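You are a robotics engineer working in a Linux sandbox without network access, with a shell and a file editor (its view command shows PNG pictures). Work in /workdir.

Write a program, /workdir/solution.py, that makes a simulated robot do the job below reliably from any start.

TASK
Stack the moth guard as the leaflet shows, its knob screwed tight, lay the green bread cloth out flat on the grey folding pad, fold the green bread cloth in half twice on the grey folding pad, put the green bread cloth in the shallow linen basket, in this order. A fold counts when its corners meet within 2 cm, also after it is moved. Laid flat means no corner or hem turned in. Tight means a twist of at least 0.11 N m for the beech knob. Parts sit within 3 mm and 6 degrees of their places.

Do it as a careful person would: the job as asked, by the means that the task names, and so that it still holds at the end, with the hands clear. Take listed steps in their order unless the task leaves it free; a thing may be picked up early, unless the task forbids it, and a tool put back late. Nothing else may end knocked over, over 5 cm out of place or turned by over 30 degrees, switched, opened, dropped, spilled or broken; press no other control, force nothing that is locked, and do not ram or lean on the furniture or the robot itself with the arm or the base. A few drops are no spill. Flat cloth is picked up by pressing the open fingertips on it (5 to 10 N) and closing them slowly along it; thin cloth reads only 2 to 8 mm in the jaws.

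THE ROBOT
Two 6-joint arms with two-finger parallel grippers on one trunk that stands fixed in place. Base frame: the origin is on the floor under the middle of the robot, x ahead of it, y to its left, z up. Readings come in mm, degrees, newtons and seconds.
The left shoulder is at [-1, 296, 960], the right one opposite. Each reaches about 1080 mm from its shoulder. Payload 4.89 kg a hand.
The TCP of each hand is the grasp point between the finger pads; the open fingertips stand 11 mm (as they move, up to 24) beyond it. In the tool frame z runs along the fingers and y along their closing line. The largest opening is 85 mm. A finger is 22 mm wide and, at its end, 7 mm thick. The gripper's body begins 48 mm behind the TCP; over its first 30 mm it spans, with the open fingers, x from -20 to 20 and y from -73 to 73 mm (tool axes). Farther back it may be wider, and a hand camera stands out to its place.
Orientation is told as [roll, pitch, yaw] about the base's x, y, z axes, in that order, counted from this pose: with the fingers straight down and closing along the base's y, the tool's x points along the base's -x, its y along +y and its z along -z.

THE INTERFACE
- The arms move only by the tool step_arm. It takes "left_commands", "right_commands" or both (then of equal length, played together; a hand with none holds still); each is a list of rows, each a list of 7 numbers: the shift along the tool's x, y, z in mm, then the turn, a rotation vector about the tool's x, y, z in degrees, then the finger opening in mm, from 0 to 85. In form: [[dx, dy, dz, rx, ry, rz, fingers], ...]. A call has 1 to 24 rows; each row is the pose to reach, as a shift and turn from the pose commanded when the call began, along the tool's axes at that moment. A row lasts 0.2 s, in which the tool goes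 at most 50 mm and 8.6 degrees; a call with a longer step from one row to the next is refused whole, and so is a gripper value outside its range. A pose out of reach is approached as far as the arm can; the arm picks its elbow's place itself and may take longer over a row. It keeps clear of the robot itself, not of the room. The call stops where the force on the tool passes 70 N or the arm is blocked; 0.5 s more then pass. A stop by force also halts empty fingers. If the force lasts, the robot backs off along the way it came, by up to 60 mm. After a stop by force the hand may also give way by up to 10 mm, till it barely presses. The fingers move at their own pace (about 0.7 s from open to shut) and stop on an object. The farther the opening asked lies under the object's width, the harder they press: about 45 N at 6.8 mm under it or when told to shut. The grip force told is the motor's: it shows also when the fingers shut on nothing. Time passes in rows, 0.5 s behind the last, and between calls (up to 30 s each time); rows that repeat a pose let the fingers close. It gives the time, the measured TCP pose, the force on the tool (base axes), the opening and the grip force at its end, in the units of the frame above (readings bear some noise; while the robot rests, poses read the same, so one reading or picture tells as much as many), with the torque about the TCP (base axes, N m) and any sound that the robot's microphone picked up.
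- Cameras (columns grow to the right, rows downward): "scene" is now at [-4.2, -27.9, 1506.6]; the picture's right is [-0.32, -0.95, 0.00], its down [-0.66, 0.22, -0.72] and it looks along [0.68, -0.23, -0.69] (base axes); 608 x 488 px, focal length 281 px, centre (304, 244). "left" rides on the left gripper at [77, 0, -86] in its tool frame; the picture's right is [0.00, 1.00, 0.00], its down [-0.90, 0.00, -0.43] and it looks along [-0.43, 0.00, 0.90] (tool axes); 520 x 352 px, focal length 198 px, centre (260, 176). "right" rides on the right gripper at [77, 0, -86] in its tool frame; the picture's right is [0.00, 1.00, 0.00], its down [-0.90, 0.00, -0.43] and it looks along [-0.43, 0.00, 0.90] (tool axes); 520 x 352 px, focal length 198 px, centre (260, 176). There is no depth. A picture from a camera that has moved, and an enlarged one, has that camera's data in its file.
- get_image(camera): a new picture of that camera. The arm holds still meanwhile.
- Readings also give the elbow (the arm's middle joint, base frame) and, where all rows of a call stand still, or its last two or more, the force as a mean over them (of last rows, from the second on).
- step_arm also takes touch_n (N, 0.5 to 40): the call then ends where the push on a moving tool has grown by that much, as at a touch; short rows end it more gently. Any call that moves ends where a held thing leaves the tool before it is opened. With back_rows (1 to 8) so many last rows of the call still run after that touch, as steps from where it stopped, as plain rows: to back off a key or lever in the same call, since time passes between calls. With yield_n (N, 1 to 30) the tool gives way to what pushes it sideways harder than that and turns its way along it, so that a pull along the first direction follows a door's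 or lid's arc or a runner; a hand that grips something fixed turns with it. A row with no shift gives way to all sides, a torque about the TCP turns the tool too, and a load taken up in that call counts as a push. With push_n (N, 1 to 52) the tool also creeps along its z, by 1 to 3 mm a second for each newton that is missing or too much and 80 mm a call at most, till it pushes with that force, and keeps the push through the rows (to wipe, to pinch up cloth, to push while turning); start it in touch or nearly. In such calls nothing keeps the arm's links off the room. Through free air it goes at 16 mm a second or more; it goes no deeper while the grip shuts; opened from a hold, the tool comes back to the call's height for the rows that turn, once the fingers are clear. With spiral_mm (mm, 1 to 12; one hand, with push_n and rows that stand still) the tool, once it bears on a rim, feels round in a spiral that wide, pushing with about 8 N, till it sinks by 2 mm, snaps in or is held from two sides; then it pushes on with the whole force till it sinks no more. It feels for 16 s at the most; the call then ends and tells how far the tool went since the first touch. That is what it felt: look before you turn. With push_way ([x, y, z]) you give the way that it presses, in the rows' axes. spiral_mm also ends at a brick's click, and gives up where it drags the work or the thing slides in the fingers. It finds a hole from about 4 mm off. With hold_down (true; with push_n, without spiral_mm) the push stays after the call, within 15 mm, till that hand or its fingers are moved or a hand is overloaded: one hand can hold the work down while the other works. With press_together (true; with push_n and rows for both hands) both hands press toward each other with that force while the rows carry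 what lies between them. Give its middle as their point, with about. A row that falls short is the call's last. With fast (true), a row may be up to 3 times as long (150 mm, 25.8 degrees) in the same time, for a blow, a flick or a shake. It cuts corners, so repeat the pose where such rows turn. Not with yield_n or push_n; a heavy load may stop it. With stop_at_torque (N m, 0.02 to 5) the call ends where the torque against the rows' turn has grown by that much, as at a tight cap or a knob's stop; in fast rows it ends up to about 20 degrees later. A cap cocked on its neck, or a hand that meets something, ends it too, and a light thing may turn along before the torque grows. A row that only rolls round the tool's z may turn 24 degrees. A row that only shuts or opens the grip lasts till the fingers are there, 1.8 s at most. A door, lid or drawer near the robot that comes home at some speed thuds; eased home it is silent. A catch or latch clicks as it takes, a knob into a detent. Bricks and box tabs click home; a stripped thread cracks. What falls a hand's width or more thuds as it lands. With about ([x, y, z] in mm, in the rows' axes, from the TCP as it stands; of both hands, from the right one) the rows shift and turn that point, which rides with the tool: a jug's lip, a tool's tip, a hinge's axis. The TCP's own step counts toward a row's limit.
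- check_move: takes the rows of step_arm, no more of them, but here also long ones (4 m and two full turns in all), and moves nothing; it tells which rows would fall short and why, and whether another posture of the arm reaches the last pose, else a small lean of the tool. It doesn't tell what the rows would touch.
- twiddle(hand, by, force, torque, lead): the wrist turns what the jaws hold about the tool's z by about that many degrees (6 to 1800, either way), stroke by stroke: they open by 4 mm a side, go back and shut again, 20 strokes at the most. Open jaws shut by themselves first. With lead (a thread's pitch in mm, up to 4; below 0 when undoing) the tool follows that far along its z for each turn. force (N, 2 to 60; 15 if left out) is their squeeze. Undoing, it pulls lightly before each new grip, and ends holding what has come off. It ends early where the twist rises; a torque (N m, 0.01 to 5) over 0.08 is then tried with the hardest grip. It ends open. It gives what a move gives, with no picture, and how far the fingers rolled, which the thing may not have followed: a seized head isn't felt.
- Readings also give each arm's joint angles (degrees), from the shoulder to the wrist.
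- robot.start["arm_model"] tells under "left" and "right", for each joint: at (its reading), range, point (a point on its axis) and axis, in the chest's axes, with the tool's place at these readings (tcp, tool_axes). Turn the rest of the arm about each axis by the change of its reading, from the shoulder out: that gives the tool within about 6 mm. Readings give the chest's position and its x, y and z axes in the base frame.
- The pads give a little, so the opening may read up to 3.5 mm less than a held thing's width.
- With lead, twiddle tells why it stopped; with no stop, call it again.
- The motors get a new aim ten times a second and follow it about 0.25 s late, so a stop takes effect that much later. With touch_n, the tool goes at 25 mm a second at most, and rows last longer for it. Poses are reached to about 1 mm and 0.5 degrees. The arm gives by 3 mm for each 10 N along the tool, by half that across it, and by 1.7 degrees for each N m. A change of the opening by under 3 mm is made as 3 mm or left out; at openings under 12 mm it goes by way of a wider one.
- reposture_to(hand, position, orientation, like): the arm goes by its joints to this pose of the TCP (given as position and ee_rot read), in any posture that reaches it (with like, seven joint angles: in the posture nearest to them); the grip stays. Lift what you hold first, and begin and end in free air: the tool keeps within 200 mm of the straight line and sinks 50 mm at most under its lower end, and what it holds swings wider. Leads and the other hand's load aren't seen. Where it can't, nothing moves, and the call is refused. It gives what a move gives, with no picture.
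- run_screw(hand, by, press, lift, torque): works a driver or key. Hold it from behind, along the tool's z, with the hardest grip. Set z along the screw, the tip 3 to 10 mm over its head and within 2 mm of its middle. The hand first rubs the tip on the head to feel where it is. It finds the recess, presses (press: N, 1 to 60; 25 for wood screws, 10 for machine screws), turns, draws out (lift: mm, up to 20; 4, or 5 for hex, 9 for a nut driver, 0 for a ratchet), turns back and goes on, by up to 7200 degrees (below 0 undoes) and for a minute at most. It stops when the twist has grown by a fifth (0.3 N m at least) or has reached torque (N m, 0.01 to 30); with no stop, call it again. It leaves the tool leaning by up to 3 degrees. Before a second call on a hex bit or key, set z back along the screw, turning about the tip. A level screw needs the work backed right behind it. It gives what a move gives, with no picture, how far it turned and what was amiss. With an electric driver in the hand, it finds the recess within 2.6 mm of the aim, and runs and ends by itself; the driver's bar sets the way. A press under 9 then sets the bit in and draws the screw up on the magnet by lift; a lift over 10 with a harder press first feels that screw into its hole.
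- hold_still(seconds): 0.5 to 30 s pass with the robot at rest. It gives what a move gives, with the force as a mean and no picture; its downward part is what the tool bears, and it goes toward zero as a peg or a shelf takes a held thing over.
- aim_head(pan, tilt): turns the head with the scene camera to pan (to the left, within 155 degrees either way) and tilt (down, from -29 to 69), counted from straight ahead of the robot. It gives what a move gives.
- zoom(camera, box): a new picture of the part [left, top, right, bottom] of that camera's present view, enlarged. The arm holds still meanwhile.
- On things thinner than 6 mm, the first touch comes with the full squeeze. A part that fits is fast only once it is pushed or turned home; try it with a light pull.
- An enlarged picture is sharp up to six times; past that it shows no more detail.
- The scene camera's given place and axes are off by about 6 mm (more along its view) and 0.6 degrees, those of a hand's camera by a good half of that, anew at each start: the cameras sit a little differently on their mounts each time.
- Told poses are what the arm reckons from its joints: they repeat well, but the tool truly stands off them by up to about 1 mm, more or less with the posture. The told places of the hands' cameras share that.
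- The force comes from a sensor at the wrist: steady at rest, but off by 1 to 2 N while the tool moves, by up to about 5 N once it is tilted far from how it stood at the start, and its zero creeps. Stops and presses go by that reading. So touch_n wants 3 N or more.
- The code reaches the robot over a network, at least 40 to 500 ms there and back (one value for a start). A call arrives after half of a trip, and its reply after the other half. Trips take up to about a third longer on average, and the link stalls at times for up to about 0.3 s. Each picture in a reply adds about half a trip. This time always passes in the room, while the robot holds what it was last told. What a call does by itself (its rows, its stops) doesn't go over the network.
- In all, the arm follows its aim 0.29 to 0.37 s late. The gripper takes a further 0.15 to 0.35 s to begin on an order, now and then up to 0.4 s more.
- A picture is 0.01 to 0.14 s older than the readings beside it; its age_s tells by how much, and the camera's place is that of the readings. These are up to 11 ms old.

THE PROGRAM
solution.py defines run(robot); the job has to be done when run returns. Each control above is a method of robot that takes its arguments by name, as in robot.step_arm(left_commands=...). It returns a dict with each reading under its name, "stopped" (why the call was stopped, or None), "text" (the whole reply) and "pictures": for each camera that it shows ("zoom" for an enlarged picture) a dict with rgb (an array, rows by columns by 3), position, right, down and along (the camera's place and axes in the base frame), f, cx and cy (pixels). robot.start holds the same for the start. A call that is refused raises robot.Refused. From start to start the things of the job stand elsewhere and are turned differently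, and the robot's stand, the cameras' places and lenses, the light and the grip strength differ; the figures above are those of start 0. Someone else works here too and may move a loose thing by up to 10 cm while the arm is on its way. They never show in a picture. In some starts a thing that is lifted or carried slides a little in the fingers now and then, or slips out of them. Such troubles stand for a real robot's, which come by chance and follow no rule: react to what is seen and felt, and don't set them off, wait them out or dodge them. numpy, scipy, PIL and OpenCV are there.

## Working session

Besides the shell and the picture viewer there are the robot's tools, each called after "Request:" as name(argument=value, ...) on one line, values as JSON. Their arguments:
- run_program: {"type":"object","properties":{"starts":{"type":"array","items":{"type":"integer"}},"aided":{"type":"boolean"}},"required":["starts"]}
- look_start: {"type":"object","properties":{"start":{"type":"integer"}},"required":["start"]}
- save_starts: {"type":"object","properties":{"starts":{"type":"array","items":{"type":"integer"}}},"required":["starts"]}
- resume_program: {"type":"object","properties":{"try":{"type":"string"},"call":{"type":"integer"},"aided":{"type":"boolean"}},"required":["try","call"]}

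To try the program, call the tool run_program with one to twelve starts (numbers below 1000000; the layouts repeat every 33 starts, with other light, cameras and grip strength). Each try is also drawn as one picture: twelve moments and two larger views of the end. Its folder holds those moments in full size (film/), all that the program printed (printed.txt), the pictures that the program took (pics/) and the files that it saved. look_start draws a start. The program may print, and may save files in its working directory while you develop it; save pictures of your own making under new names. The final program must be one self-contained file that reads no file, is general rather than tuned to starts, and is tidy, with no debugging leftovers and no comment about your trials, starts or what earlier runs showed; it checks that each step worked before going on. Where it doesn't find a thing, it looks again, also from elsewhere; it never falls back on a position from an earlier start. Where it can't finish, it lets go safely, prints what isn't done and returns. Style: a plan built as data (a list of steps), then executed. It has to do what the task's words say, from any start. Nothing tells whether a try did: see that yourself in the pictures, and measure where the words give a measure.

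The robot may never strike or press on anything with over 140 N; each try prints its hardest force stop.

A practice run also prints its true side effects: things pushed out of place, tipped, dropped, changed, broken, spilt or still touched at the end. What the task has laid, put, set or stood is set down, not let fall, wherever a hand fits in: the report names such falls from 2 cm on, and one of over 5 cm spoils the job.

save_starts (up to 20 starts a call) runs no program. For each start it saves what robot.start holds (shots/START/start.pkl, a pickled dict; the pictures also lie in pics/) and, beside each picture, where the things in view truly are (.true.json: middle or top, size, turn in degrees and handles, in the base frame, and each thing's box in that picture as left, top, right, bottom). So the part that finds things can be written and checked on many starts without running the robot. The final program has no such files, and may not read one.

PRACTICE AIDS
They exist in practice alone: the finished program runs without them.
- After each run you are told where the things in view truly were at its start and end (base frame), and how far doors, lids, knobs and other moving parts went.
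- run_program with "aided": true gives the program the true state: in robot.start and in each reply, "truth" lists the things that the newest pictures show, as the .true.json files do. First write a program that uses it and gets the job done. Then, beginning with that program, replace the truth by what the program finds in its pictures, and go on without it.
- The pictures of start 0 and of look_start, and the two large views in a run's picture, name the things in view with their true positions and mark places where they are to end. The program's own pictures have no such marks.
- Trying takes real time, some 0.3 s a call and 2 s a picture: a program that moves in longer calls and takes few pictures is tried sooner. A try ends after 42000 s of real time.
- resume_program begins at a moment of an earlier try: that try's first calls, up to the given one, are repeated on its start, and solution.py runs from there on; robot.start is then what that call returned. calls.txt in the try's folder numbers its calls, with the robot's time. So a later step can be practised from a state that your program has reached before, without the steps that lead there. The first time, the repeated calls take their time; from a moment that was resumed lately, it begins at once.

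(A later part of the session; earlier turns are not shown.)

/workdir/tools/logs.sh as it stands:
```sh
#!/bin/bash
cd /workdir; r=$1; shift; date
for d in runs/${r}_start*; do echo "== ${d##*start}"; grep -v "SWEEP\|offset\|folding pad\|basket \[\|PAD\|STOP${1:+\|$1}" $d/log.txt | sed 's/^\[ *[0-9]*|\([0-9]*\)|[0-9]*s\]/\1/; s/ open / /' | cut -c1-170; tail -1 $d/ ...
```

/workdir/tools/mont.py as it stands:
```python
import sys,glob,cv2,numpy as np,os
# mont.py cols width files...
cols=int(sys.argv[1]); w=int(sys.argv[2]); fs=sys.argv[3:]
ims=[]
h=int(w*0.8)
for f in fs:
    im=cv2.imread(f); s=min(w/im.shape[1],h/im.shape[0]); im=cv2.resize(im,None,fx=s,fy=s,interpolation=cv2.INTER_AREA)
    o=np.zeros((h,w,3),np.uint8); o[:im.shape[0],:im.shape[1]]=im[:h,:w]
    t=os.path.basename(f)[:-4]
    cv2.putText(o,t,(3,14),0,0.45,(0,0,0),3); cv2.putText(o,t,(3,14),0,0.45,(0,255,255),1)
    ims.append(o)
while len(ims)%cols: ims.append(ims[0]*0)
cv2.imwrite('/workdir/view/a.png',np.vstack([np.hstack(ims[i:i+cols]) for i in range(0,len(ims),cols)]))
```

Request:
resume_program(try="019_start12", call=102, aided=true)

```text
start 12: the program crashed; ended at 258 s after 41 calls; force stops 0; side effects: none; picture: runs/023_start12/film.png
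truly, at the start (base frame, mm): moth guard foot middle [800.0, 90.0, 821.0], turned 15.0 degrees; cedar ring middle [627.0, 226.0, 758.0], turned -84.0 degrees; lavender capsule middle [785.0, 207.0, 762.0], turned -174.0 degrees; cedar ring middle [634.0, 146.0, 758.0], turned -84.0 degrees; lavender capsule middle [860.0, 249.0, 762.0], turned -84.0 degrees; cedar ring middle [706.0, 234.0, 758.0], turned -84.0 degrees; lavender capsule middle [897.0, 163.0, 762.0], turned -91.0 degrees; cedar ring middle [597.0, 65.0, 755.0], turned -109.0 degrees; beech knob middle [887.0, 79.0, 763.0], turned 101.0 degrees; green bread cloth middle [745.0, -182.0, 772.0], its own corners [[836.0, -133.0, 749.0], [761.0, -247.0, 744.0], [649.0, -241.0, 744.0], [786.0, -118.0, 767.0]], 20% lying open; grey folding pad top [826.0, -188.0, 743.0], turned -84.0 degrees; basket top [805.0, -564.0, 748.0], turned -88.0 degrees; moth guard board middle [751.0, 157.0, 747.0], turned -84.0 degrees; shallow linen basket middle [805.0, -564.0, 767.0], turned -88.0 degrees
truly, at the end (base frame, mm): moth guard foot middle [800.0, 90.0, 821.0], turned 15.0 degrees; cedar ring middle [627.0, 226.0, 758.0], turned -84.0 degrees; cedar ring middle [634.0, 146.0, 758.0], turned -84.0 degrees; lavender capsule middle [860.0, 249.0, 762.0], turned -84.0 degrees; lavender capsule middle [897.0, 163.0, 762.0], turned -91.0 degrees; cedar ring middle [597.0, 65.0, 755.0], turned -109.0 degrees; beech knob middle [887.0, 79.0, 763.0], turned 101.0 degrees; green bread cloth middle [796.0, -207.0, 746.0], its own corners [[629.0, -322.0, 744.0], [632.0, -297.0, 746.0], [979.0, -262.0, 747.0], [988.0, -282.0, 744.0]], 52% lying open; grey folding pad top [826.0, -188.0, 743.0], turned -84.0 degrees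; moth guard leaflet middle [1127.0, -154.0, 876.0], turned -74.0 degrees; moth guard board middle [751.0, 157.0, 747.0], turned -84.0 degrees; shallow linen basket middle [805.0, -564.0, 767.0], turned -88.0 degrees
Traceback (most recent call last):
  File "solution.py", line 1473, in run
    up(C,*HANDS); room.park('left'); C.overview(); snap(C,'turned',0)
                  ~~~~~~~~~^^^^^^^^
  File "solution.py", line 662, in park
    self.body.travel(ways)
    ~~~~~~~~~~~~~~~~^^^^^^
  File "solution.py", line 265, in travel
    raise Miss("a hand did not reach its place")
<run_path>.Miss: a hand did not reach its place
```

```bash
cd /workdir && tools/logs.sh 023; python3 tools/mont.py 7 280 $(ls runs/023_start12/p*.png | sed -n '3,40p')
```

```text
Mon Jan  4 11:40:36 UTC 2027
== 12
5 slid 0.98 [[156,176,0],[-206,186,2],[-222,-162,0],[138,-182,14]]
14 pinched [[136,183],[-189,182],[-205,-163],[124,-178]] [2.4,2.4]
16 hang [[-269,186],[-275,170],[-274,-174],[-269,-171]] [2.4,2.4]
20 half [[-252,181],[-31,171],[-30,-173],[-258,-174]] [2.4,2.4]
24 down [[-250,181],[-221,173],[-225,-170],[-255,-173]] [2.4,2.4]
28 [[-247,181],[-240,176],[-254,-166],[-256,-174]] [40.3,40.3]
33 iron [[-244,179],[-250,172],[-253,-172],[-246,-175]] [60.7,60.7]
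35 ironed [[-236,179],[-211,173],[-211,-173],[-231,-180]] [60.7,60.7]
39 SHORT left hand out of reach, approa row 4 (row 4: the arm would meet the other arm; short by 31.0 mm and 0.0 degrees)
[ 192|39|258s
```

View /workdir/view/a.png

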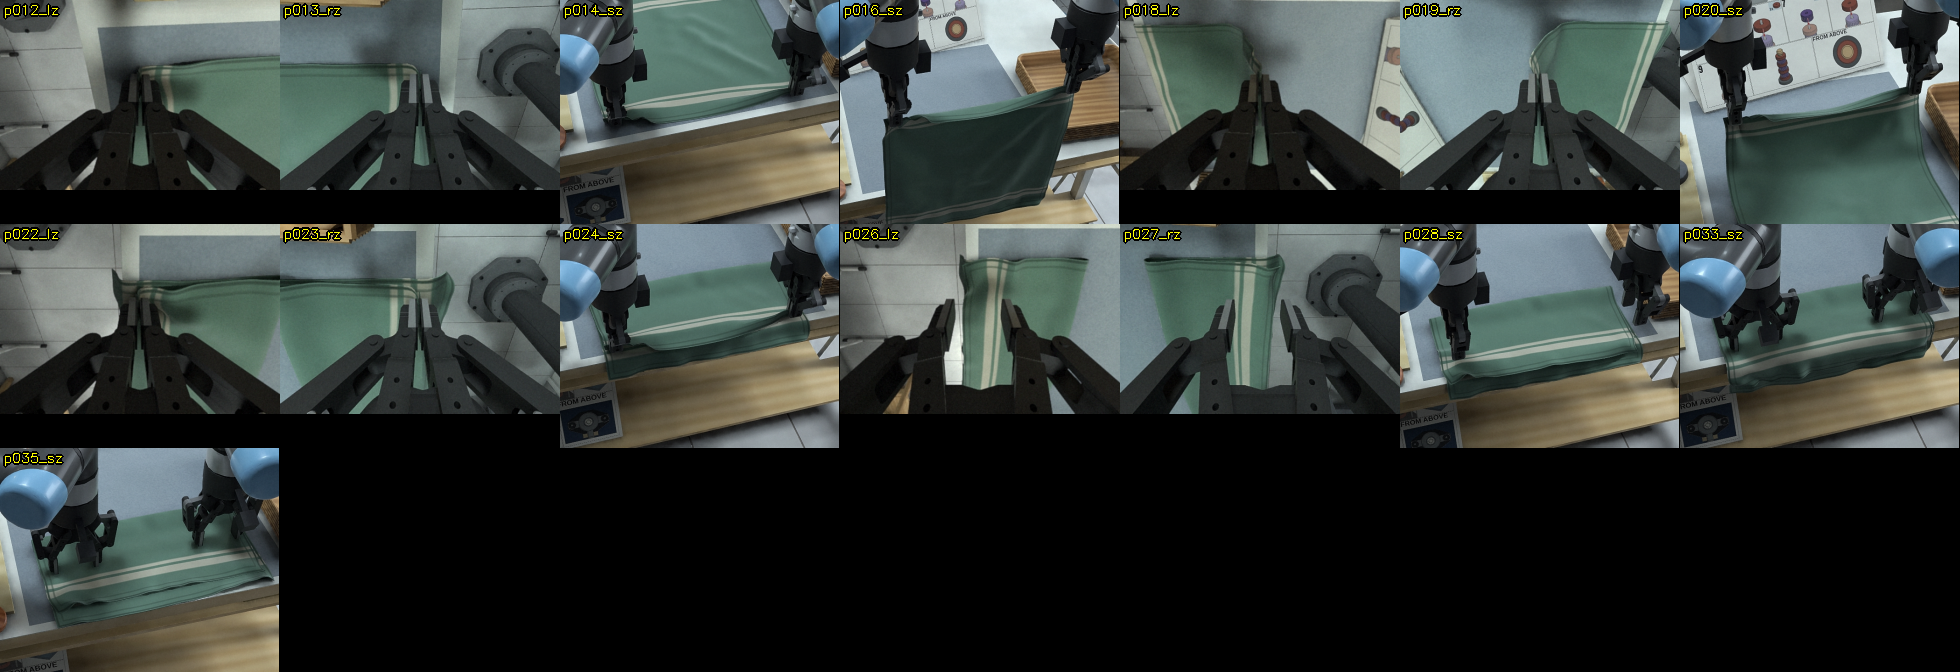

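```bash
cd /workdir && ls -la . src exp tools && wc -l src/*.py && cat src/a_base.py
```

```text
.:
total 132
drwxr-xr-x 11 agent agent  4096 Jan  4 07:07 .
drwxr-xr-x 22 root  root   4096 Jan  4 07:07 ..
drwxr-xr-x  2 agent agent  4096 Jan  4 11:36 __pycache__
drwxr-xr-x  2 agent agent  4096 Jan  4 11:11 exp
drwxr-xr-x  2 agent agent  4096 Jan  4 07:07 pics
drwxr-xr-x 54 agent agent  4096 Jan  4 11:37 runs
drwxr-xr-x 44 agent agent  4096 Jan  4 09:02 shots
-rw-r--r--  1 agent agent 78759 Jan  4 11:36 solution.py
drwxr-xr-x  2 agent agent  4096 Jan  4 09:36 src
drwxr-xr-x  3 agent agent  4096 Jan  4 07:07 start0
drwxr-xr-x  2 agent agent  4096 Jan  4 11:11 tools
drwxr-xr-x  2 agent agent  4096 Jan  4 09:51 view

exp:
total 68
drwxr-xr-x  2 agent agent 4096 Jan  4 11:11 .
drwxr-xr-x 11 agent agent 4096 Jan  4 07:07 ..
-rw-r--r--  1 agent agent  872 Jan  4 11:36 _room.py
-rw-r--r--  1 agent agent 1093 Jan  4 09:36 c1.py
-rw-r--r--  1 agent agent 3453 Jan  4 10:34 c2.py
-rw-r--r--  1 agent agent 1463 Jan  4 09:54 common.py
-rw-r--r--  1 agent agent 1559 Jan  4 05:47 e1.py
-rw-r--r--  1 agent agent 1555 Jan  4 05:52 e2.py
-rw-r--r--  1 agent agent 3941 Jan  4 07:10 e3.py
-rw-r--r--  1 agent agent 4586 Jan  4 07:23 e4.py
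-rw-r--r--  1 agent agent 2901 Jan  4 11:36 f1.py
-rw-r--r--  1 agent agent 7161 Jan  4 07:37 g1.py
-rw-r--r--  1 agent agent  959 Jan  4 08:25 g2.py
-rw-r--r--  1 agent agent 1958 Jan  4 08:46 g3.py
-rw-r--r--  1 agent agent 1147 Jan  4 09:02 g4.py

src:
total 92
drwxr-xr-x  2 agent agent  4096 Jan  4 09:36 .
drwxr-xr-x 11 agent agent  4096 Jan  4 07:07 ..
-rw-r--r--  1 agent agent 14229 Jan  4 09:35 a_base.py
-rw-r--r--  1 agent agent  8409 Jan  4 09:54 b_room.py
-rw-r--r--  1 agent agent 10297 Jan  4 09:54 c_see.py
-rw-r--r--  1 agent agent  5684 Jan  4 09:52 d_outline.py
-rw-r--r--  1 agent agent  3322 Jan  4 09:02 dev.py
-rw-r--r--  1 agent agent 20013 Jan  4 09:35 e_guard.py
-rw-r--r--  1 agent agent 11569 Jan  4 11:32 f_cloth.py

tools:
total 52
drwxr-xr-x  2 agent agent 4096 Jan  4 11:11 .
drwxr-xr-x 11 agent agent 4096 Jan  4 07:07 ..
-rw-r--r--  1 agent agent  835 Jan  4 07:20 calls.py
-rwxr-xr-x  1 agent agent  161 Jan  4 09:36 dev.sh
-rw-r--r--  1 agent agent 1521 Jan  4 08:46 lib.py
-rwxr-xr-x  1 agent agent  293 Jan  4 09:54 logs.sh
-rwxr-xr-x  1 agent agent  140 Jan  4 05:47 mk.sh
-rw-r--r--  1 agent agent  637 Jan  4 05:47 mont.py
-rw-r--r--  1 agent agent  810 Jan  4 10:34 pinches.py
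-rwxr-xr-x  1 agent agent 1196 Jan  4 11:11 res.sh
-rw-r--r--  1 agent agent 1273 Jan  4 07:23 showout.py
-rw-r--r--  1 agent agent  271 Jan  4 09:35 sub.py
-rw-r--r--  1 agent agent 1163 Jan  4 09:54 tops.py
  304 src/a_base.py
  153 src/b_room.py
  196 src/c_see.py
  104 src/d_outline.py
   61 src/dev.py
  355 src/e_guard.py
  227 src/f_cloth.py
 1400 total
import copy
import math
import random
from collections import namedtuple

import cv2
import numpy as np
from scipy import ndimage
from scipy.spatial.transform import Rotation

UP = np.array([0.0, 0.0, 1.0])
FINGERS_DOWN = np.diag([-1.0, 1.0, -1.0])
HANDS = ("left", "right")
BASKET_HEIGHT = 46.0


class Miss(Exception):
    """An attempt at a step did not work out."""


# ---------------------------------------------------------------- geometry

def unit(v):
    v = np.asarray(v, float)
    return v / max(np.linalg.norm(v), 1e-9)


def norm(v):
    return float(np.linalg.norm(v))


def at_height(p, z):
    return np.array([p[0], p[1], z], float)


def heading(deg):
    return np.array([math.cos(math.radians(deg)), math.sin(math.radians(deg)), 0.0])


def bearing(v):
    return math.degrees(math.atan2(v[1], v[0]))


def wrap(deg, period=360.0):
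    return (deg + period / 2) % period - period / 2


def turn(axis, deg):
    return Rotation.from_rotvec(unit(axis) * deg, degrees=True).as_matrix()


def turn_vector(matrix):
    return Rotation.from_matrix(matrix).as_rotvec(degrees=True)


def tool_axes(yaw, lean=0.0, toward=None):
    """Fingers down and turned by yaw, then leaned so that they point toward a bearing."""
    axes = turn(UP, yaw) @ FINGERS_DOWN
    if lean:
        axes = turn(np.cross(heading(yaw if toward is None else toward), UP), lean) @ axes
    return axes


def finger_length(opening):
    """How far the fingertips stand beyond the TCP."""
    return 24 - 13 * (opening / 85) ** 1.9


class Picture:
    """A camera picture with its pinhole model."""

    def __init__(self, data):
        self.rgb = np.ascontiguousarray(data["rgb"])
        self.position = np.array(data["position"], float)
        self.axes = np.array([unit(data[k]) for k in ("right", "down", "along")])
        self.f = float(data["f"])
        self.centre = np.array([data["cx"], data["cy"]], float) - 0.5
        self.size = np.array(self.rgb.shape[1::-1])
        self.free = np.ones(self.rgb.shape[:2], bool)

    def pixel(self, points):
        local = (np.asarray(points, float) - self.position) @ self.axes.T
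        return self.centre + self.f * local[..., :2] / np.maximum(local[..., 2:], 1e-3)

    def ray(self, pixels):
        flat = (np.asarray(pixels, float) - self.centre) / self.f
        rays = np.concatenate([flat, np.ones_like(flat[..., :1])], -1) @ self.axes
        return rays / np.linalg.norm(rays, axis=-1, keepdims=True)

    def on_plane(self, pixels, z):
        rays = self.ray(pixels)
        return self.position + rays * (z - self.position[2]) / rays[..., 2:]

    def hide_hand(self, p, axes, opening):
        """Marks the pixels that the camera's own gripper covers."""
        half, tip = opening / 2, finger_length(opening)
        blocks = [(12, [(half - 1, tip + 1), (half + 8, tip + 1), (half - 1, tip - 40), (half + 9, tip - 40)]),
                  (19, [(half + 2, tip - 24), (half + 16, tip - 24), (half - 6, tip - 44), (8, -56), (73, -56)]),
                  (20, [(0, -46), (40, -46), (0, -70), (73, -70)])]
        covered = np.zeros(self.free.shape, np.uint8)
        for depth, outline in blocks:
            for side in (1, -1):
                corners = np.array([(x, side * y, z) for y, z in outline for x in (depth, -depth)])
                cv2.fillConvexPoly(covered, cv2.convexHull(self.pixel(p + corners @ axes.T).astype(np.int32)), 1)
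        self.free = covered == 0


# ---------------------------------------------------------------- the arms

class Reach:
    """Inverse kinematics of one arm in the posture that it starts in."""

    def __init__(self, model, chest):
        point, axis = np.array(model["point"], float), np.array(model["axis"], float)
        self.base = point[0] + chest
        self.range = np.array(model["range"], float)
        across = unit(axis[1])
        flat = lambda v: v - across * (v @ across)
        self.upper, self.fore = norm(flat(point[3] - point[1])), norm(flat(point[4] - point[3]))
        self.offset = (point[5] - point[0]) @ across
        self.side = np.sign(self.offset)
        tcp, along = np.array(model["tcp"], float), np.array(model["tool_axes"], float)[2]
        self.hand = (tcp - point[5]) @ along
        self.wrist = abs((tcp - point[5]) @ unit(axis[5]))

    def solve(self, p, axes):
        """The spare reach in mm and the joint angles, with the places of the wrist."""
        centre = p - self.hand * axes[:, 2]
        d = centre - self.base
        radius = max(norm(d[:2]), abs(self.offset) + 1)
        azimuth = bearing(d) - math.degrees(math.asin(self.offset / radius))
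        out, across = heading(azimuth), heading(azimuth + 90)
        w = unit(np.cross(axes[:, 2], across))
        joint = centre - self.wrist * w
        x, z = (joint - self.base) @ out, joint[2] - self.base[2]
        span = math.hypot(x, z)
        cosine = (span ** 2 - self.upper ** 2 - self.fore ** 2) / (2 * self.upper * self.fore)
        elbow = math.acos(np.clip(cosine, -1, 1))
        inner = math.atan2(self.fore * math.sin(elbow), self.upper + self.fore * math.cos(elbow))
        shoulder = 90 - math.degrees(math.atan2(z, x) + inner)
        pitch = shoulder + math.degrees(elbow) + math.degrees(math.atan2(w[2], w @ out))
        roll = 90 - self.side * math.degrees(math.asin(np.clip(axes[:, 2] @ across, -1, 1)))
        spin = self.side * math.degrees(math.atan2(w @ axes[:, 1], -w @ axes[:, 0]))
        angles = np.array([self.side * azimuth, shoulder, 0, math.degrees(elbow), pitch, roll, spin])
        return self.upper + self.fore - span, angles, centre, joint - self.offset * across

    def margin(self, p, axes):
        """How comfortably a pose is reached; below zero it is not."""
        spare, angles, _, _ = self.solve(np.asarray(p, float), axes)
        room = np.minimum(angles - self.range[:, 0], self.range[:, 1] - angles)[[0, 1, 4, 5, 6]]
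        return min(spare - 6, 3 * (room.min() - 4), 3 * (66 - abs(angles[5] - 90)))

    def nearest(self, p, axes, spare=4):
        """The place, drawn toward the shoulder as far as it is out of reach."""
        return p + 1.3 * min(0, self.solve(p, axes)[0] - spare) * unit(at_height(p - self.base, 0))

    def between(self, start, end):
        """Poses on the straight line from one pose to another that turn the wrist within its range."""
        ends = []
        for p, axes in (start, end):
            a = self.solve(p, axes)[1]
            ends.append(np.radians([self.side * a[0], a[4] - a[1] - a[3], self.side * (90 - a[5]), self.side * a[6]]))
        count = math.ceil(np.abs(ends[1] - ends[0]).max() / math.radians(35))
        poses = []
        for t in np.arange(1, count) / max(count, 1):
            azimuth, pitch, roll, spin = ends[0] + t * (ends[1] - ends[0])
            out = heading(math.degrees(azimuth))
            across = np.cross(UP, out)
            w = math.cos(pitch) * out + math.sin(pitch) * UP
            z = math.sin(roll) * across + math.cos(roll) * np.cross(across, w)
            x = -math.cos(spin) * w - math.sin(spin) * np.cross(z, w)
            p, axes = start[0] + t * (end[0] - start[0]), np.column_stack([x, np.cross(z, x), z])
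            poses.append((self.nearest(p, axes, 20), axes))
        return poses + [end]

    def balls(self, p, axes, opening):
        """Balls (centre and radius) that cover the hand, its camera and the wrist."""
        tip, half = finger_length(opening), opening / 2
        hand = [(0, 0, -72, 30), (0, 0, -108, 40), (0, 0, -150, 41), (0, 0, -195, 43), (0, 0, -250, 52),
                (50, 0, -100, 13), (82, 0, -97, 22)]
        for s in (1, -1):
            hand += [(6, s * (half + 3), tip - 6, 6), (-6, s * (half + 3), tip - 6, 6), (0, s * half, tip - 20, 11),
                     (0, s * (half + 8), tip - 40, 14), (0, s * (0.7 * half + 22), -42, 20),
                     (0, s * (0.4 * half + 36), -62, 21)]
        hand = np.array(hand, float)
        _, angles, centre, joint = self.solve(p, axes)
        across = self.offset * heading(self.side * angles[0] + 90)
        wrist = [(*(joint + t * across), 52) for t in (0, 0.5, 1)] + [(*(joint + across + centre) / 2, 44)]
        return np.vstack([np.column_stack([p + hand[:, :3] @ axes.T, hand[:, 3]]), wrist])


class Body:
    """The robot's controls in terms of poses in the base frame."""

    def __init__(self, robot):
        self.robot = robot
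        self.state = dict(robot.start)
        chest = np.array(self.state["chest position"], float)
        self.reach = {h: Reach(self.state["arm_model"][h], chest) for h in HANDS}
        self.aim = {h: self.pose(h) for h in HANDS}
        self.opening = {h: min(85.0, self.width(h)) for h in HANDS}
        self.first = {h: (Picture(robot.start["pictures"][h]), self.pose(h), self.width(h)) for h in HANDS}
        self.camera_offset = {h: np.zeros(3) for h in HANDS}

    def pose(self, hand):
        angles = self.state[hand + "_ee_rot"]
        axes = Rotation.from_euler("xyz", angles, degrees=True).as_matrix() @ FINGERS_DOWN
        return np.array(self.state[hand + "_position"], float), axes

    def width(self, hand):
        return float(self.state[hand + "_grip_width"])

    def force(self, hand):
        return np.array(self.state[hand + "_wrist_force"], float)

    def call(self, name, **arguments):
        reply = getattr(self.robot, name)(**{key: value for key, value in arguments.items() if value is not None})
        self.state.update(reply)
        return reply

    def play(self, poses, **options):
        """One call: poses maps a hand to its rows (position, axes, opening)."""
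        for hand, rows in poses.items():
            p0, axes0 = self.aim[hand]
            options[hand + "_commands"] = [
                [round(float(v), 3) for v in (*(axes0.T @ (p - p0)), *turn_vector(axes0.T @ axes), opening)]
                for p, axes, opening in rows]
        reply = self.call("step_arm", **options)
        bent = reply["stopped"] or any(k in options for k in ("push_n", "yield_n"))
        for hand, rows in poses.items():
            p, axes, self.opening[hand] = rows[-1]
            here, facing = self.pose(hand)
            astray = norm(here - p) > 3 or norm(turn_vector(facing.T @ axes)) > 2
            self.aim[hand] = (here, facing) if bent or astray else (np.array(p, float), axes)
        if reply["stopped"] and "asked" not in reply["stopped"]:
            raise Miss(reply["stopped"])
        return reply

    def travel(self, ways, pace=42.0, **options):
        """Moves hands together through waypoints (position, axes, opening); None keeps a value."""
        last = {h: (*self.aim[h], self.opening[h]) for h in ways}
        rows = {h: [] for h in ways}
        for leg in range(max(map(len, ways.values()))):
            goal = {h: tuple(old if new is None else new for old, new in zip(last[h], way[min(leg, len(way) - 1)]))
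                    for h, way in ways.items()}
            swing = {h: turn_vector(last[h][1].T @ goal[h][1]) for h in ways}
            count = 1
            for h in ways:
                shift = norm(goal[h][0] - last[h][0])
                spin = 22 if shift < 1e-3 and norm(swing[h][:2]) < 1e-3 else 8
                count = max(count, math.ceil(max(shift / pace, norm(swing[h]) / spin) - 1e-6))
            for h in ways:
                for t in np.arange(1, count + 1) / count:
                    rows[h].append((last[h][0] + t * (goal[h][0] - last[h][0]),
                                    last[h][1] @ Rotation.from_rotvec(t * swing[h], degrees=True).as_matrix(),
                                    goal[h][2]))
            last = goal
        total = len(next(iter(rows.values())))
        chunk = math.ceil(total / math.ceil(total / 24))
        for first in range(0, total, chunk):
            reply = self.play({h: r[first:first + chunk] for h, r in rows.items()}, **options)
            if reply["stopped"]:
                break
            if any(norm(self.pose(h)[0] - r[first:first + chunk][-1][0]) > 20 for h, r in rows.items()):
                raise Miss("a hand did not reach its place")
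        return reply

    def route(self, hand, stops):
        """Waypoints through the stops (position, axes, opening) that keep the wrist within its range."""
        way, last = [], self.aim[hand]
        for p, axes, opening in stops:
            goal = (last[0] if p is None else p, last[1] if axes is None else axes)
            way += [(*pose, opening) for pose in self.reach[hand].between(last, goal)]
            last = goal
        return way

    def go(self, hand, p=None, axes=None, opening=None, **options):
        return self.travel({hand: self.route(hand, [(p, axes, opening)])}, **options)

    def camera(self, hand, pose):
        """Where a hand's camera is, and its axes, with the tool at a pose."""
        picture, (p, axes), _ = self.first[hand]
        change = pose[1] @ axes.T
        return pose[0] + change @ (picture.position - p) + pose[1] @ self.camera_offset[hand], picture.axes @ change.T

    def look(self, camera, point=None, radius=None):
        """A new picture, enlarged round a point if one is given."""
        if camera not in HANDS:
            return Picture(self.call("get_image", camera=camera)["pictures"][camera])
        p, axes = self.pose(camera)
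        if point is None:
            picture = Picture(self.call("get_image", camera=camera)["pictures"][camera])
        else:
            whole = copy.copy(self.first[camera][0])
            whole.position, whole.axes = self.camera(camera, (p, axes))
            sight = unit(point - whole.position)
            marks = whole.pixel([point + s * radius * unit(np.cross(sight, a)) for a in whole.axes[:2] for s in (1, -1)])
            size = whole.size * np.clip((np.ptp(marks, axis=0) / whole.size).max(), 1 / 6, 0.98)
            corner = np.clip((marks.min(0) + marks.max(0) - size) / 2, 0, whole.size - size)
            box = [round(float(v)) for v in (*corner, *(corner + size))]
            picture = Picture(self.call("zoom", camera=camera, box=box)["pictures"]["zoom"])
        picture.position += axes @ self.camera_offset[camera]
        picture.hide_hand(p, axes, self.width(camera))
        return picture
```

```bash
cd /workdir && cat src/c_see.py src/d_outline.py
```

```text
# ---------------------------------------------------------------- seeing

PAD_EDGE_BIAS = np.array([-0.3, 0.0, -1.4])


def log_colours(rgb, blur=0.7):
    """Brightness, green over red and green over blue, all as logarithms."""
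    logs = np.log(cv2.GaussianBlur(rgb.astype(np.float32), (0, 0), blur) + 6)
    return logs.mean(-1), logs[..., 1] - logs[..., 0], logs[..., 1] - logs[..., 2]


def disc(radius):
    return cv2.getStructuringElement(cv2.MORPH_ELLIPSE, (2 * int(radius) + 1,) * 2)


def opened(mask, radius):
    return cv2.morphologyEx(mask.astype(np.uint8), cv2.MORPH_OPEN, disc(radius)) > 0


def closed(mask, radius):
    return cv2.morphologyEx(mask.astype(np.uint8), cv2.MORPH_CLOSE, disc(radius)) > 0


def largest(mask):
    labels, count = ndimage.label(mask)
    return labels == 1 + np.argmax(np.bincount(labels.ravel())[1:]) if count else mask


def sample(image, pixels):
    return ndimage.map_coordinates(image, [pixels[..., 1], pixels[..., 0]], order=1, mode="nearest")


def left_of(v):
    return np.stack([-v[..., 1], v[..., 0]], -1)


def blurred(image, sigma):
    return cv2.GaussianBlur(np.asarray(image, np.float32), (0, 0), sigma)


def slopes(image, sigma):
    """The steps of an image along its columns and rows, scaled so that an edge gives its height."""
    down, across = np.gradient(blurred(image, sigma))
    return 2.5 * sigma * across, 2.5 * sigma * down


def tint(rgb, name):
    """How strongly each pixel has a colour."""
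    light, over_red, over_blue = log_colours(rgb)
    return {"red": -over_red + 0.6 * np.minimum(over_blue, 0), "purple": -over_blue - 0.4 * np.maximum(over_red, 0),
            "yellow": over_blue - over_red / 2, "brown": over_blue / 2 - over_red, "dark": -light,
            "green": np.minimum(over_red + 0.45 * over_blue, 2 * over_blue + 0.45 * over_red + 0.1),
            "slate": -np.log(blurred(rgb.max(-1), 0.7) + 6)}[name]


class Plan:
    """One or several pictures redrawn on a level plane; columns run along x, rows along y."""

    def __init__(self, pictures, centre, half, cell=1.0):
        self.origin, self.z, self.cell = np.array(centre[:2], float) - half, centre[2], cell
        steps = np.arange(0, 2 * half + cell / 2, cell)
        self.xy = np.stack(np.meshgrid(steps, steps), -1) + self.origin
        colours, weights = [], []
        for picture in pictures if isinstance(pictures, list) else [pictures]:
            pixels = picture.pixel(np.dstack([self.xy, np.full(self.xy.shape[:2], self.z)])).astype(np.float32)
            coarse = 0.4 * cell * picture.f / norm(picture.position - centre)
            rgb = cv2.GaussianBlur(picture.rgb, (0, 0), coarse) if coarse > 0.6 else picture.rgb
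            depth = cv2.distanceTransform(np.pad(picture.free, 1).astype(np.uint8), cv2.DIST_L2, 3)[1:-1, 1:-1]
            colours.append(cv2.remap(rgb, pixels, None, cv2.INTER_CUBIC, borderMode=cv2.BORDER_REPLICATE))
            weights.append(cv2.remap(depth, pixels, None, cv2.INTER_NEAREST)[..., None].astype(float) ** 8 + 1e-3)
        self.rgb = np.rint(sum(c * w for c, w in zip(colours, weights)) / sum(weights)).astype(np.uint8)
        self.seen = sum(weights)[..., 0] > 0.1

    def point(self, row, column):
        return np.array([*(self.origin + self.cell * np.array([column, row])), self.z])


def table_height(pictures, centre, heights):
    """The height of the level plane on which the pictures agree best."""
    scores = []
    for z in heights:
        plans = [Plan(picture, at_height(centre, z), 480, 5.0) for picture in pictures]
        edges = []
        for plan in plans:
            steps = np.dstack([s for channel in log_colours(plan.rgb) for s in slopes(channel, 1.5)])
            inside = ndimage.binary_erosion(plan.seen, iterations=4)[..., None]
            edges.append(inside * steps / (np.linalg.norm(steps, axis=-1, keepdims=True) + 0.15))
        scores.append(sum((a * b).sum() for k, a in enumerate(edges) for b in edges[:k]))
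    return float(heights[np.argmax(scores)])


class Square:
    """A square on the table that has more of a colour than what is round it."""

    def __init__(self, picture, near, within, sides, colour):
        plan = Plan(picture, near, within + 0.72 * sides[1], 3.0)
        image, size = tint(plan.rgb, colour), len(plan.rgb)
        inside = ndimage.binary_erosion(plan.seen, iterations=3).astype(np.float32)
        allowed = np.linalg.norm(plan.xy - near[:2], axis=-1) < within
        self.score = -1.0
        for yaw in np.arange(-45, 45, 1.0):
            spin = cv2.getRotationMatrix2D(((size - 1) / 2,) * 2, yaw, 1)
            dx, dy = slopes(cv2.warpAffine(image, spin, (size, size), borderMode=cv2.BORDER_REPLICATE), 1.0)
            weight = cv2.warpAffine(inside, spin, (size, size)) / (np.hypot(dx, dy) + 0.15)
            for half in range(int(sides[0] / 6), int(sides[1] / 6) + 1):
                ends, flanks = cv2.blur(dx * weight, (1, 2 * half + 1)), cv2.blur(dy * weight, (2 * half + 1, 1))
                score = (np.roll(ends, half, 1) - np.roll(ends, -half, 1)
                         + np.roll(flanks, half, 0) - np.roll(flanks, -half, 0)) * allowed / 4
                row, column = np.unravel_index(np.argmax(score), score.shape)
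                if score[row, column] > self.score:
                    self.score, self.yaw, self.half = float(score[row, column]), yaw, 3.0 * half
                    self.centre = plan.point(*(cv2.invertAffineTransform(spin) @ [column, row, 1])[::-1])
        self.x, self.y = heading(self.yaw), heading(self.yaw + 90)

    def at(self, x, y, z=0.0):
        return self.centre + x * self.x + y * self.y + z * UP

    def local(self, points):
        return (np.asarray(points)[..., :2] - self.centre[:2]) @ np.array([self.x[:2], self.y[:2]]).T


def round_things(picture, near, within, cell, radii, colour):
    """Circles on a level plane as (score, centre, radius), the plainest first; any edge counts without a colour."""
    plan = Plan(picture, near, within + radii[1] + 4 * cell, cell)
    inside = ndimage.binary_erosion(plan.seen, iterations=2)
    if colour:
        dx, dy = slopes(tint(plan.rgb, colour), 1.3)
        field, order = -(dx + 1j * dy) / (np.hypot(dx, dy) + 0.1), 1
    else:
        steps = [dx + 1j * dy for dx, dy in (slopes(channel, 1.1) for channel in log_colours(plan.rgb))]
        field, order = sum(s * s for s in steps) / (sum(np.abs(s) ** 2 for s in steps) + 0.07 ** 2), 2
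    field = field * inside
    sizes, scores = np.arange(radii[0], radii[1] + 0.01, 0.7 * cell), []
    for radius in sizes / cell:
        span = np.arange(-int(radius) - 2, int(radius) + 3)
        offset = span + 1j * span[:, None]
        rim = np.maximum(0, 1 - np.abs(np.abs(offset) - radius))
        kernel = rim / rim.sum() * np.exp(1j * order * np.angle(offset))
        scores.append(sum(cv2.filter2D(part(field).astype(np.float32), -1, part(kernel).astype(np.float32))
                          for part in (np.real, np.imag)))
    best, which = np.max(scores, 0), np.argmax(scores, 0)
    peaks = (best == ndimage.maximum_filter(best, int(2.4 * radii[0] / cell) | 1)) & (best > 0.2)
    found = []
    for row, column in np.argwhere(peaks & (np.linalg.norm(plan.xy - near[:2], axis=-1) < within)):
        fine = [(a - c) / (2 * (a - 2 * b + c) - 1e-9)
                for a, b, c in (best[row - 1:row + 2, column], best[row, column - 1:column + 2])]
        found.append((float(best[row, column]), plan.point(row + fine[0], column + fine[1]), sizes[which[row, column]]))
    return sorted(found, key=lambda circle: -circle[0])


def camera_offset(views):
    """How far a hand's camera sits off its told place, in tool axes, from the edges of the dark finger pads."""
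    edges = []
    for picture, (p, axes), width in views:
        light, tip = log_colours(picture.rgb)[0], finger_length(width)
        marks = []
        for side in (1, -1):
            y = side * width / 2
            marks += [((x, y, tip), (0, -side, 0)) for x in np.linspace(-10, 10, 12)]
            marks += [((-11, y, tip - back), (0, -side, 0)) for back in np.linspace(2, 22, 12)]
            marks += [((11, y + side * out, tip), (0, 0, 1.3)) for out in np.linspace(0.5, 5, 10)]
        points, outward = np.array(marks).transpose(1, 0, 2)
        edges.append((picture, light, axes, p + points @ axes.T, outward @ axes.T))
    best = np.zeros(3)
    for span, count in ((14.0, 29), (1.5, 16)):
        steps = np.linspace(-span, span, count)
        offsets = best + np.stack(np.meshgrid(steps, steps, steps), -1).reshape(-1, 3)
        score = 0
        for picture, light, axes, points, outward in edges:
            moved = points - (offsets @ axes.T)[:, None]
            outside, inside = (np.exp(sample(light, picture.pixel(moved + s * outward))) for s in (0.5, -0.5))
            score = score + np.tanh((outside - inside) / 70).reshape(len(offsets), 2, -1).mean(2)
        best = offsets[np.argmax(score.min(1) + score.mean(1))]
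    return best + PAD_EDGE_BIAS


def upright_rod(pictures, near, heights, radius):
    """Where a thin upright rod stands, from its two edges in pictures from different sides; and how plain it is."""
    steps = np.arange(-14, 14, 0.2)
    places = np.stack(np.meshgrid(steps, steps), -1) + near[:2]
    across, scores = np.arange(-26, 26, 0.1), []
    for picture in pictures:
        sight = near[:2] - picture.position[:2]
        side = np.r_[left_of(unit(sight)), 0]
        pixels = picture.pixel(at_height(near, 0) + across[:, None] * side + np.linspace(*heights, 40)[:, None, None] * UP)
        step = np.linalg.norm([slopes(sample(c, pixels), 2.5)[0] for c in log_colours(picture.rgb)], axis=0)
        edge = (step / (step + 0.2)).mean(0)
        reach = places - picture.position[:2]
        scale = norm(sight) / (reach @ unit(sight))
        edges = [np.interp((reach @ side[:2] + s * radius) * scale, across, edge) for s in (1, -1)]
        beyond = [np.interp((reach @ side[:2] + s * (radius + 1.3)) * scale, across, edge) for s in (1, -1)]
        scores.append(0.6 * np.min(edges, 0) + 0.4 * np.mean(edges, 0) - 0.6 * np.max(beyond, 0))
    best = np.unravel_index(np.argmax(np.sum(scores, 0)), places.shape[:2])
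    return at_height(places[best], near[2]), min(score[best] for score in scores)


# ---------------------------------------------------------------- seeing the cloth

class Corner:
    """A true corner of the cloth with the hems that leave it, anticlockwise (+1) and clockwise (-1)."""

    def __init__(self, tip, hems):
        self.tip, self.hems = tip, hems
        self.way = {s: unit(h[min(len(h) - 1, 22)] - tip) for s, h in hems.items()}
        self.inward = unit(self.way[1] + self.way[-1])
        self.length = {s: 2.0 * (len(h) - 1) for s, h in hems.items()}


class Outline:
    """The cloth from above: its rim every 2 mm, which parts of that are hem, and its true corners."""

    def __init__(self, picture, centre):
        plan = self.plan = Plan(picture, centre, 340)
        light, over_red, over_blue = log_colours(plan.rgb)
        green = over_red + 0.45 * over_blue
        middle = plan.seen & (np.abs(plan.xy - centre[:2]).max(-1) < 215)
        plain = np.percentile(green[middle], 20)
        tinted = green[middle & (green > plain + 0.14)]
        full = np.median(tinted) if tinted.size > 500 else plain + 0.3
        self.green = (green - plain) / (full - plain)
        self.light = light
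        dyed = opened((self.green > 0.45) & plan.seen, 1)
        dyed = ndimage.binary_propagation(opened(self.green > 0.7, 4) & plan.seen, mask=closed(dyed, 9)) & dyed
        self.mask = ndimage.binary_fill_holes(largest(closed(dyed, 13)))
        self.area = float(self.mask.sum())
        self.corners = []
        if self.area < 3000:
            return
        self.whole = not (ndimage.binary_dilation(self.mask, iterations=3) & ~plan.seen).any()
        self.middle = plan.xy[self.mask].mean(0)
        self.stripes = self.mask & opened(self.green < 0.4, 2)
        self.rim = self._trace()
        self.hem = self._hem_contrast()
        self.corners = self._find_corners()

    def _trace(self):
        found, _ = cv2.findContours(self.mask.astype(np.uint8), cv2.RETR_EXTERNAL, cv2.CHAIN_APPROX_NONE)
        rim = found[0][:, 0].astype(float)
        if cv2.contourArea(found[0], True) < 0:
            rim = rim[::-1]
        rim = ndimage.gaussian_filter1d(rim, 1.5, axis=0, mode="wrap")
        loop = np.vstack([rim, rim[:1]])
        run = np.r_[0, np.cumsum(np.linalg.norm(np.diff(loop, axis=0), axis=1))]
        marks = np.linspace(0, run[-1], int(run[-1] / 2), endpoint=False)
        return np.stack([np.interp(marks, run, loop[:, k]) for k in (0, 1)], -1) + self.plan.origin

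    def _hem_contrast(self):
        """How plainly the stitched line of a hem runs beside each point of the rim."""
        smooth = ndimage.gaussian_filter1d(self.rim, 2.0, axis=0, mode="wrap")
        ahead = np.roll(smooth, -2, 0) - np.roll(smooth, 2, 0)
        inward = left_of(ahead) / np.maximum(np.linalg.norm(ahead, axis=1, keepdims=True), 1e-6)
        depths = np.arange(2.0, 18.1, 0.5)
        strip = sample(self.light, smooth[:, None] + inward[:, None] * depths[:, None] - self.plan.origin)
        line = np.minimum(strip[:, :-14], strip[:, 14:]) - strip[:, 7:-7]
        line = ndimage.median_filter(ndimage.maximum_filter1d(line, 3, axis=1), (9, 1), mode="wrap")
        return line.max(1)

    def _find_corners(self):
        rim, count = self.rim, len(self.rim)
        ahead, behind = np.roll(rim, -12, 0) - np.roll(rim, -2, 0), np.roll(rim, 2, 0) - np.roll(rim, 12, 0)
        bend = np.degrees(np.arctan2((left_of(behind) * ahead).sum(1), (behind * ahead).sum(1)))
        jut = np.linalg.norm(rim - (np.roll(rim, 6, 0) + np.roll(rim, -6, 0)) / 2, axis=1) * np.sign(bend)
        peaks = np.flatnonzero((jut == ndimage.maximum_filter1d(jut, 15, mode="wrap")) & (bend > 58) & (bend < 122))
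        kinks = (np.abs(bend) > 33) & (np.abs(jut) == ndimage.maximum_filter1d(np.abs(jut), 9, mode="wrap"))
        hemmed = self.hem > 0.035
        lost = ~ndimage.minimum_filter1d(ndimage.maximum_filter1d(hemmed, 13, mode="wrap"), 13, mode="wrap")
        corners = []
        for peak in peaks:
            hems = {}
            for sense in (1, -1):
                order = (peak + sense * np.arange(min(count - 1, 190))) % count
                stops = np.flatnonzero((kinks | lost)[order[8:]])
                end = 8 + stops[0] if len(stops) else len(order) - 1
                near = np.flatnonzero(kinks[order[end:end + 8]])
                end += near[0] if len(near) else 0
                if end >= 16 and hemmed[order[7:16]].mean() > 0.6:
                    hems[sense] = rim[order[:end + 1]]
            if len(hems) == 2:
                corner = Corner(rim[peak], hems)
                spot = np.linalg.norm(self.plan.xy - corner.tip - 52 * corner.inward, axis=-1) < 36
                if self.stripes[spot].mean() > 0.06:
                    corners.append(corner)
        return corners


def hanging_cloth(pictures, grip, floor):
    """The points, 3 mm apart, within a few mm of which all the pictures show cloth hanging under a grip."""
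    steps = np.arange(-150, 151, 3.0)
    points = np.stack(np.meshgrid(grip[0] + steps, grip[1] + steps, np.arange(floor, grip[2] - 30, 3.0)), -1)
    filled = np.ones(points.shape[:3], bool)
    for picture in pictures:
        green, over_red = tint(picture.rgb, "green"), log_colours(picture.rgb)[1]
        dyed = (green > np.median(green[picture.free]) + 0.12) & (over_red > np.median(over_red[picture.free]) + 0.04)
        cloth = cv2.dilate(closed(opened(dyed, 1), 11).astype(np.uint8), disc(3)) > 0
        pixels = np.rint(picture.pixel(points[filled])).astype(int)
        column, row = np.clip(pixels, 0, picture.size - 1).T
        filled[filled] = cloth[row, column] & (pixels[:, 0] == column) & (pixels[:, 1] == row)
    return points[largest(filled)]
```

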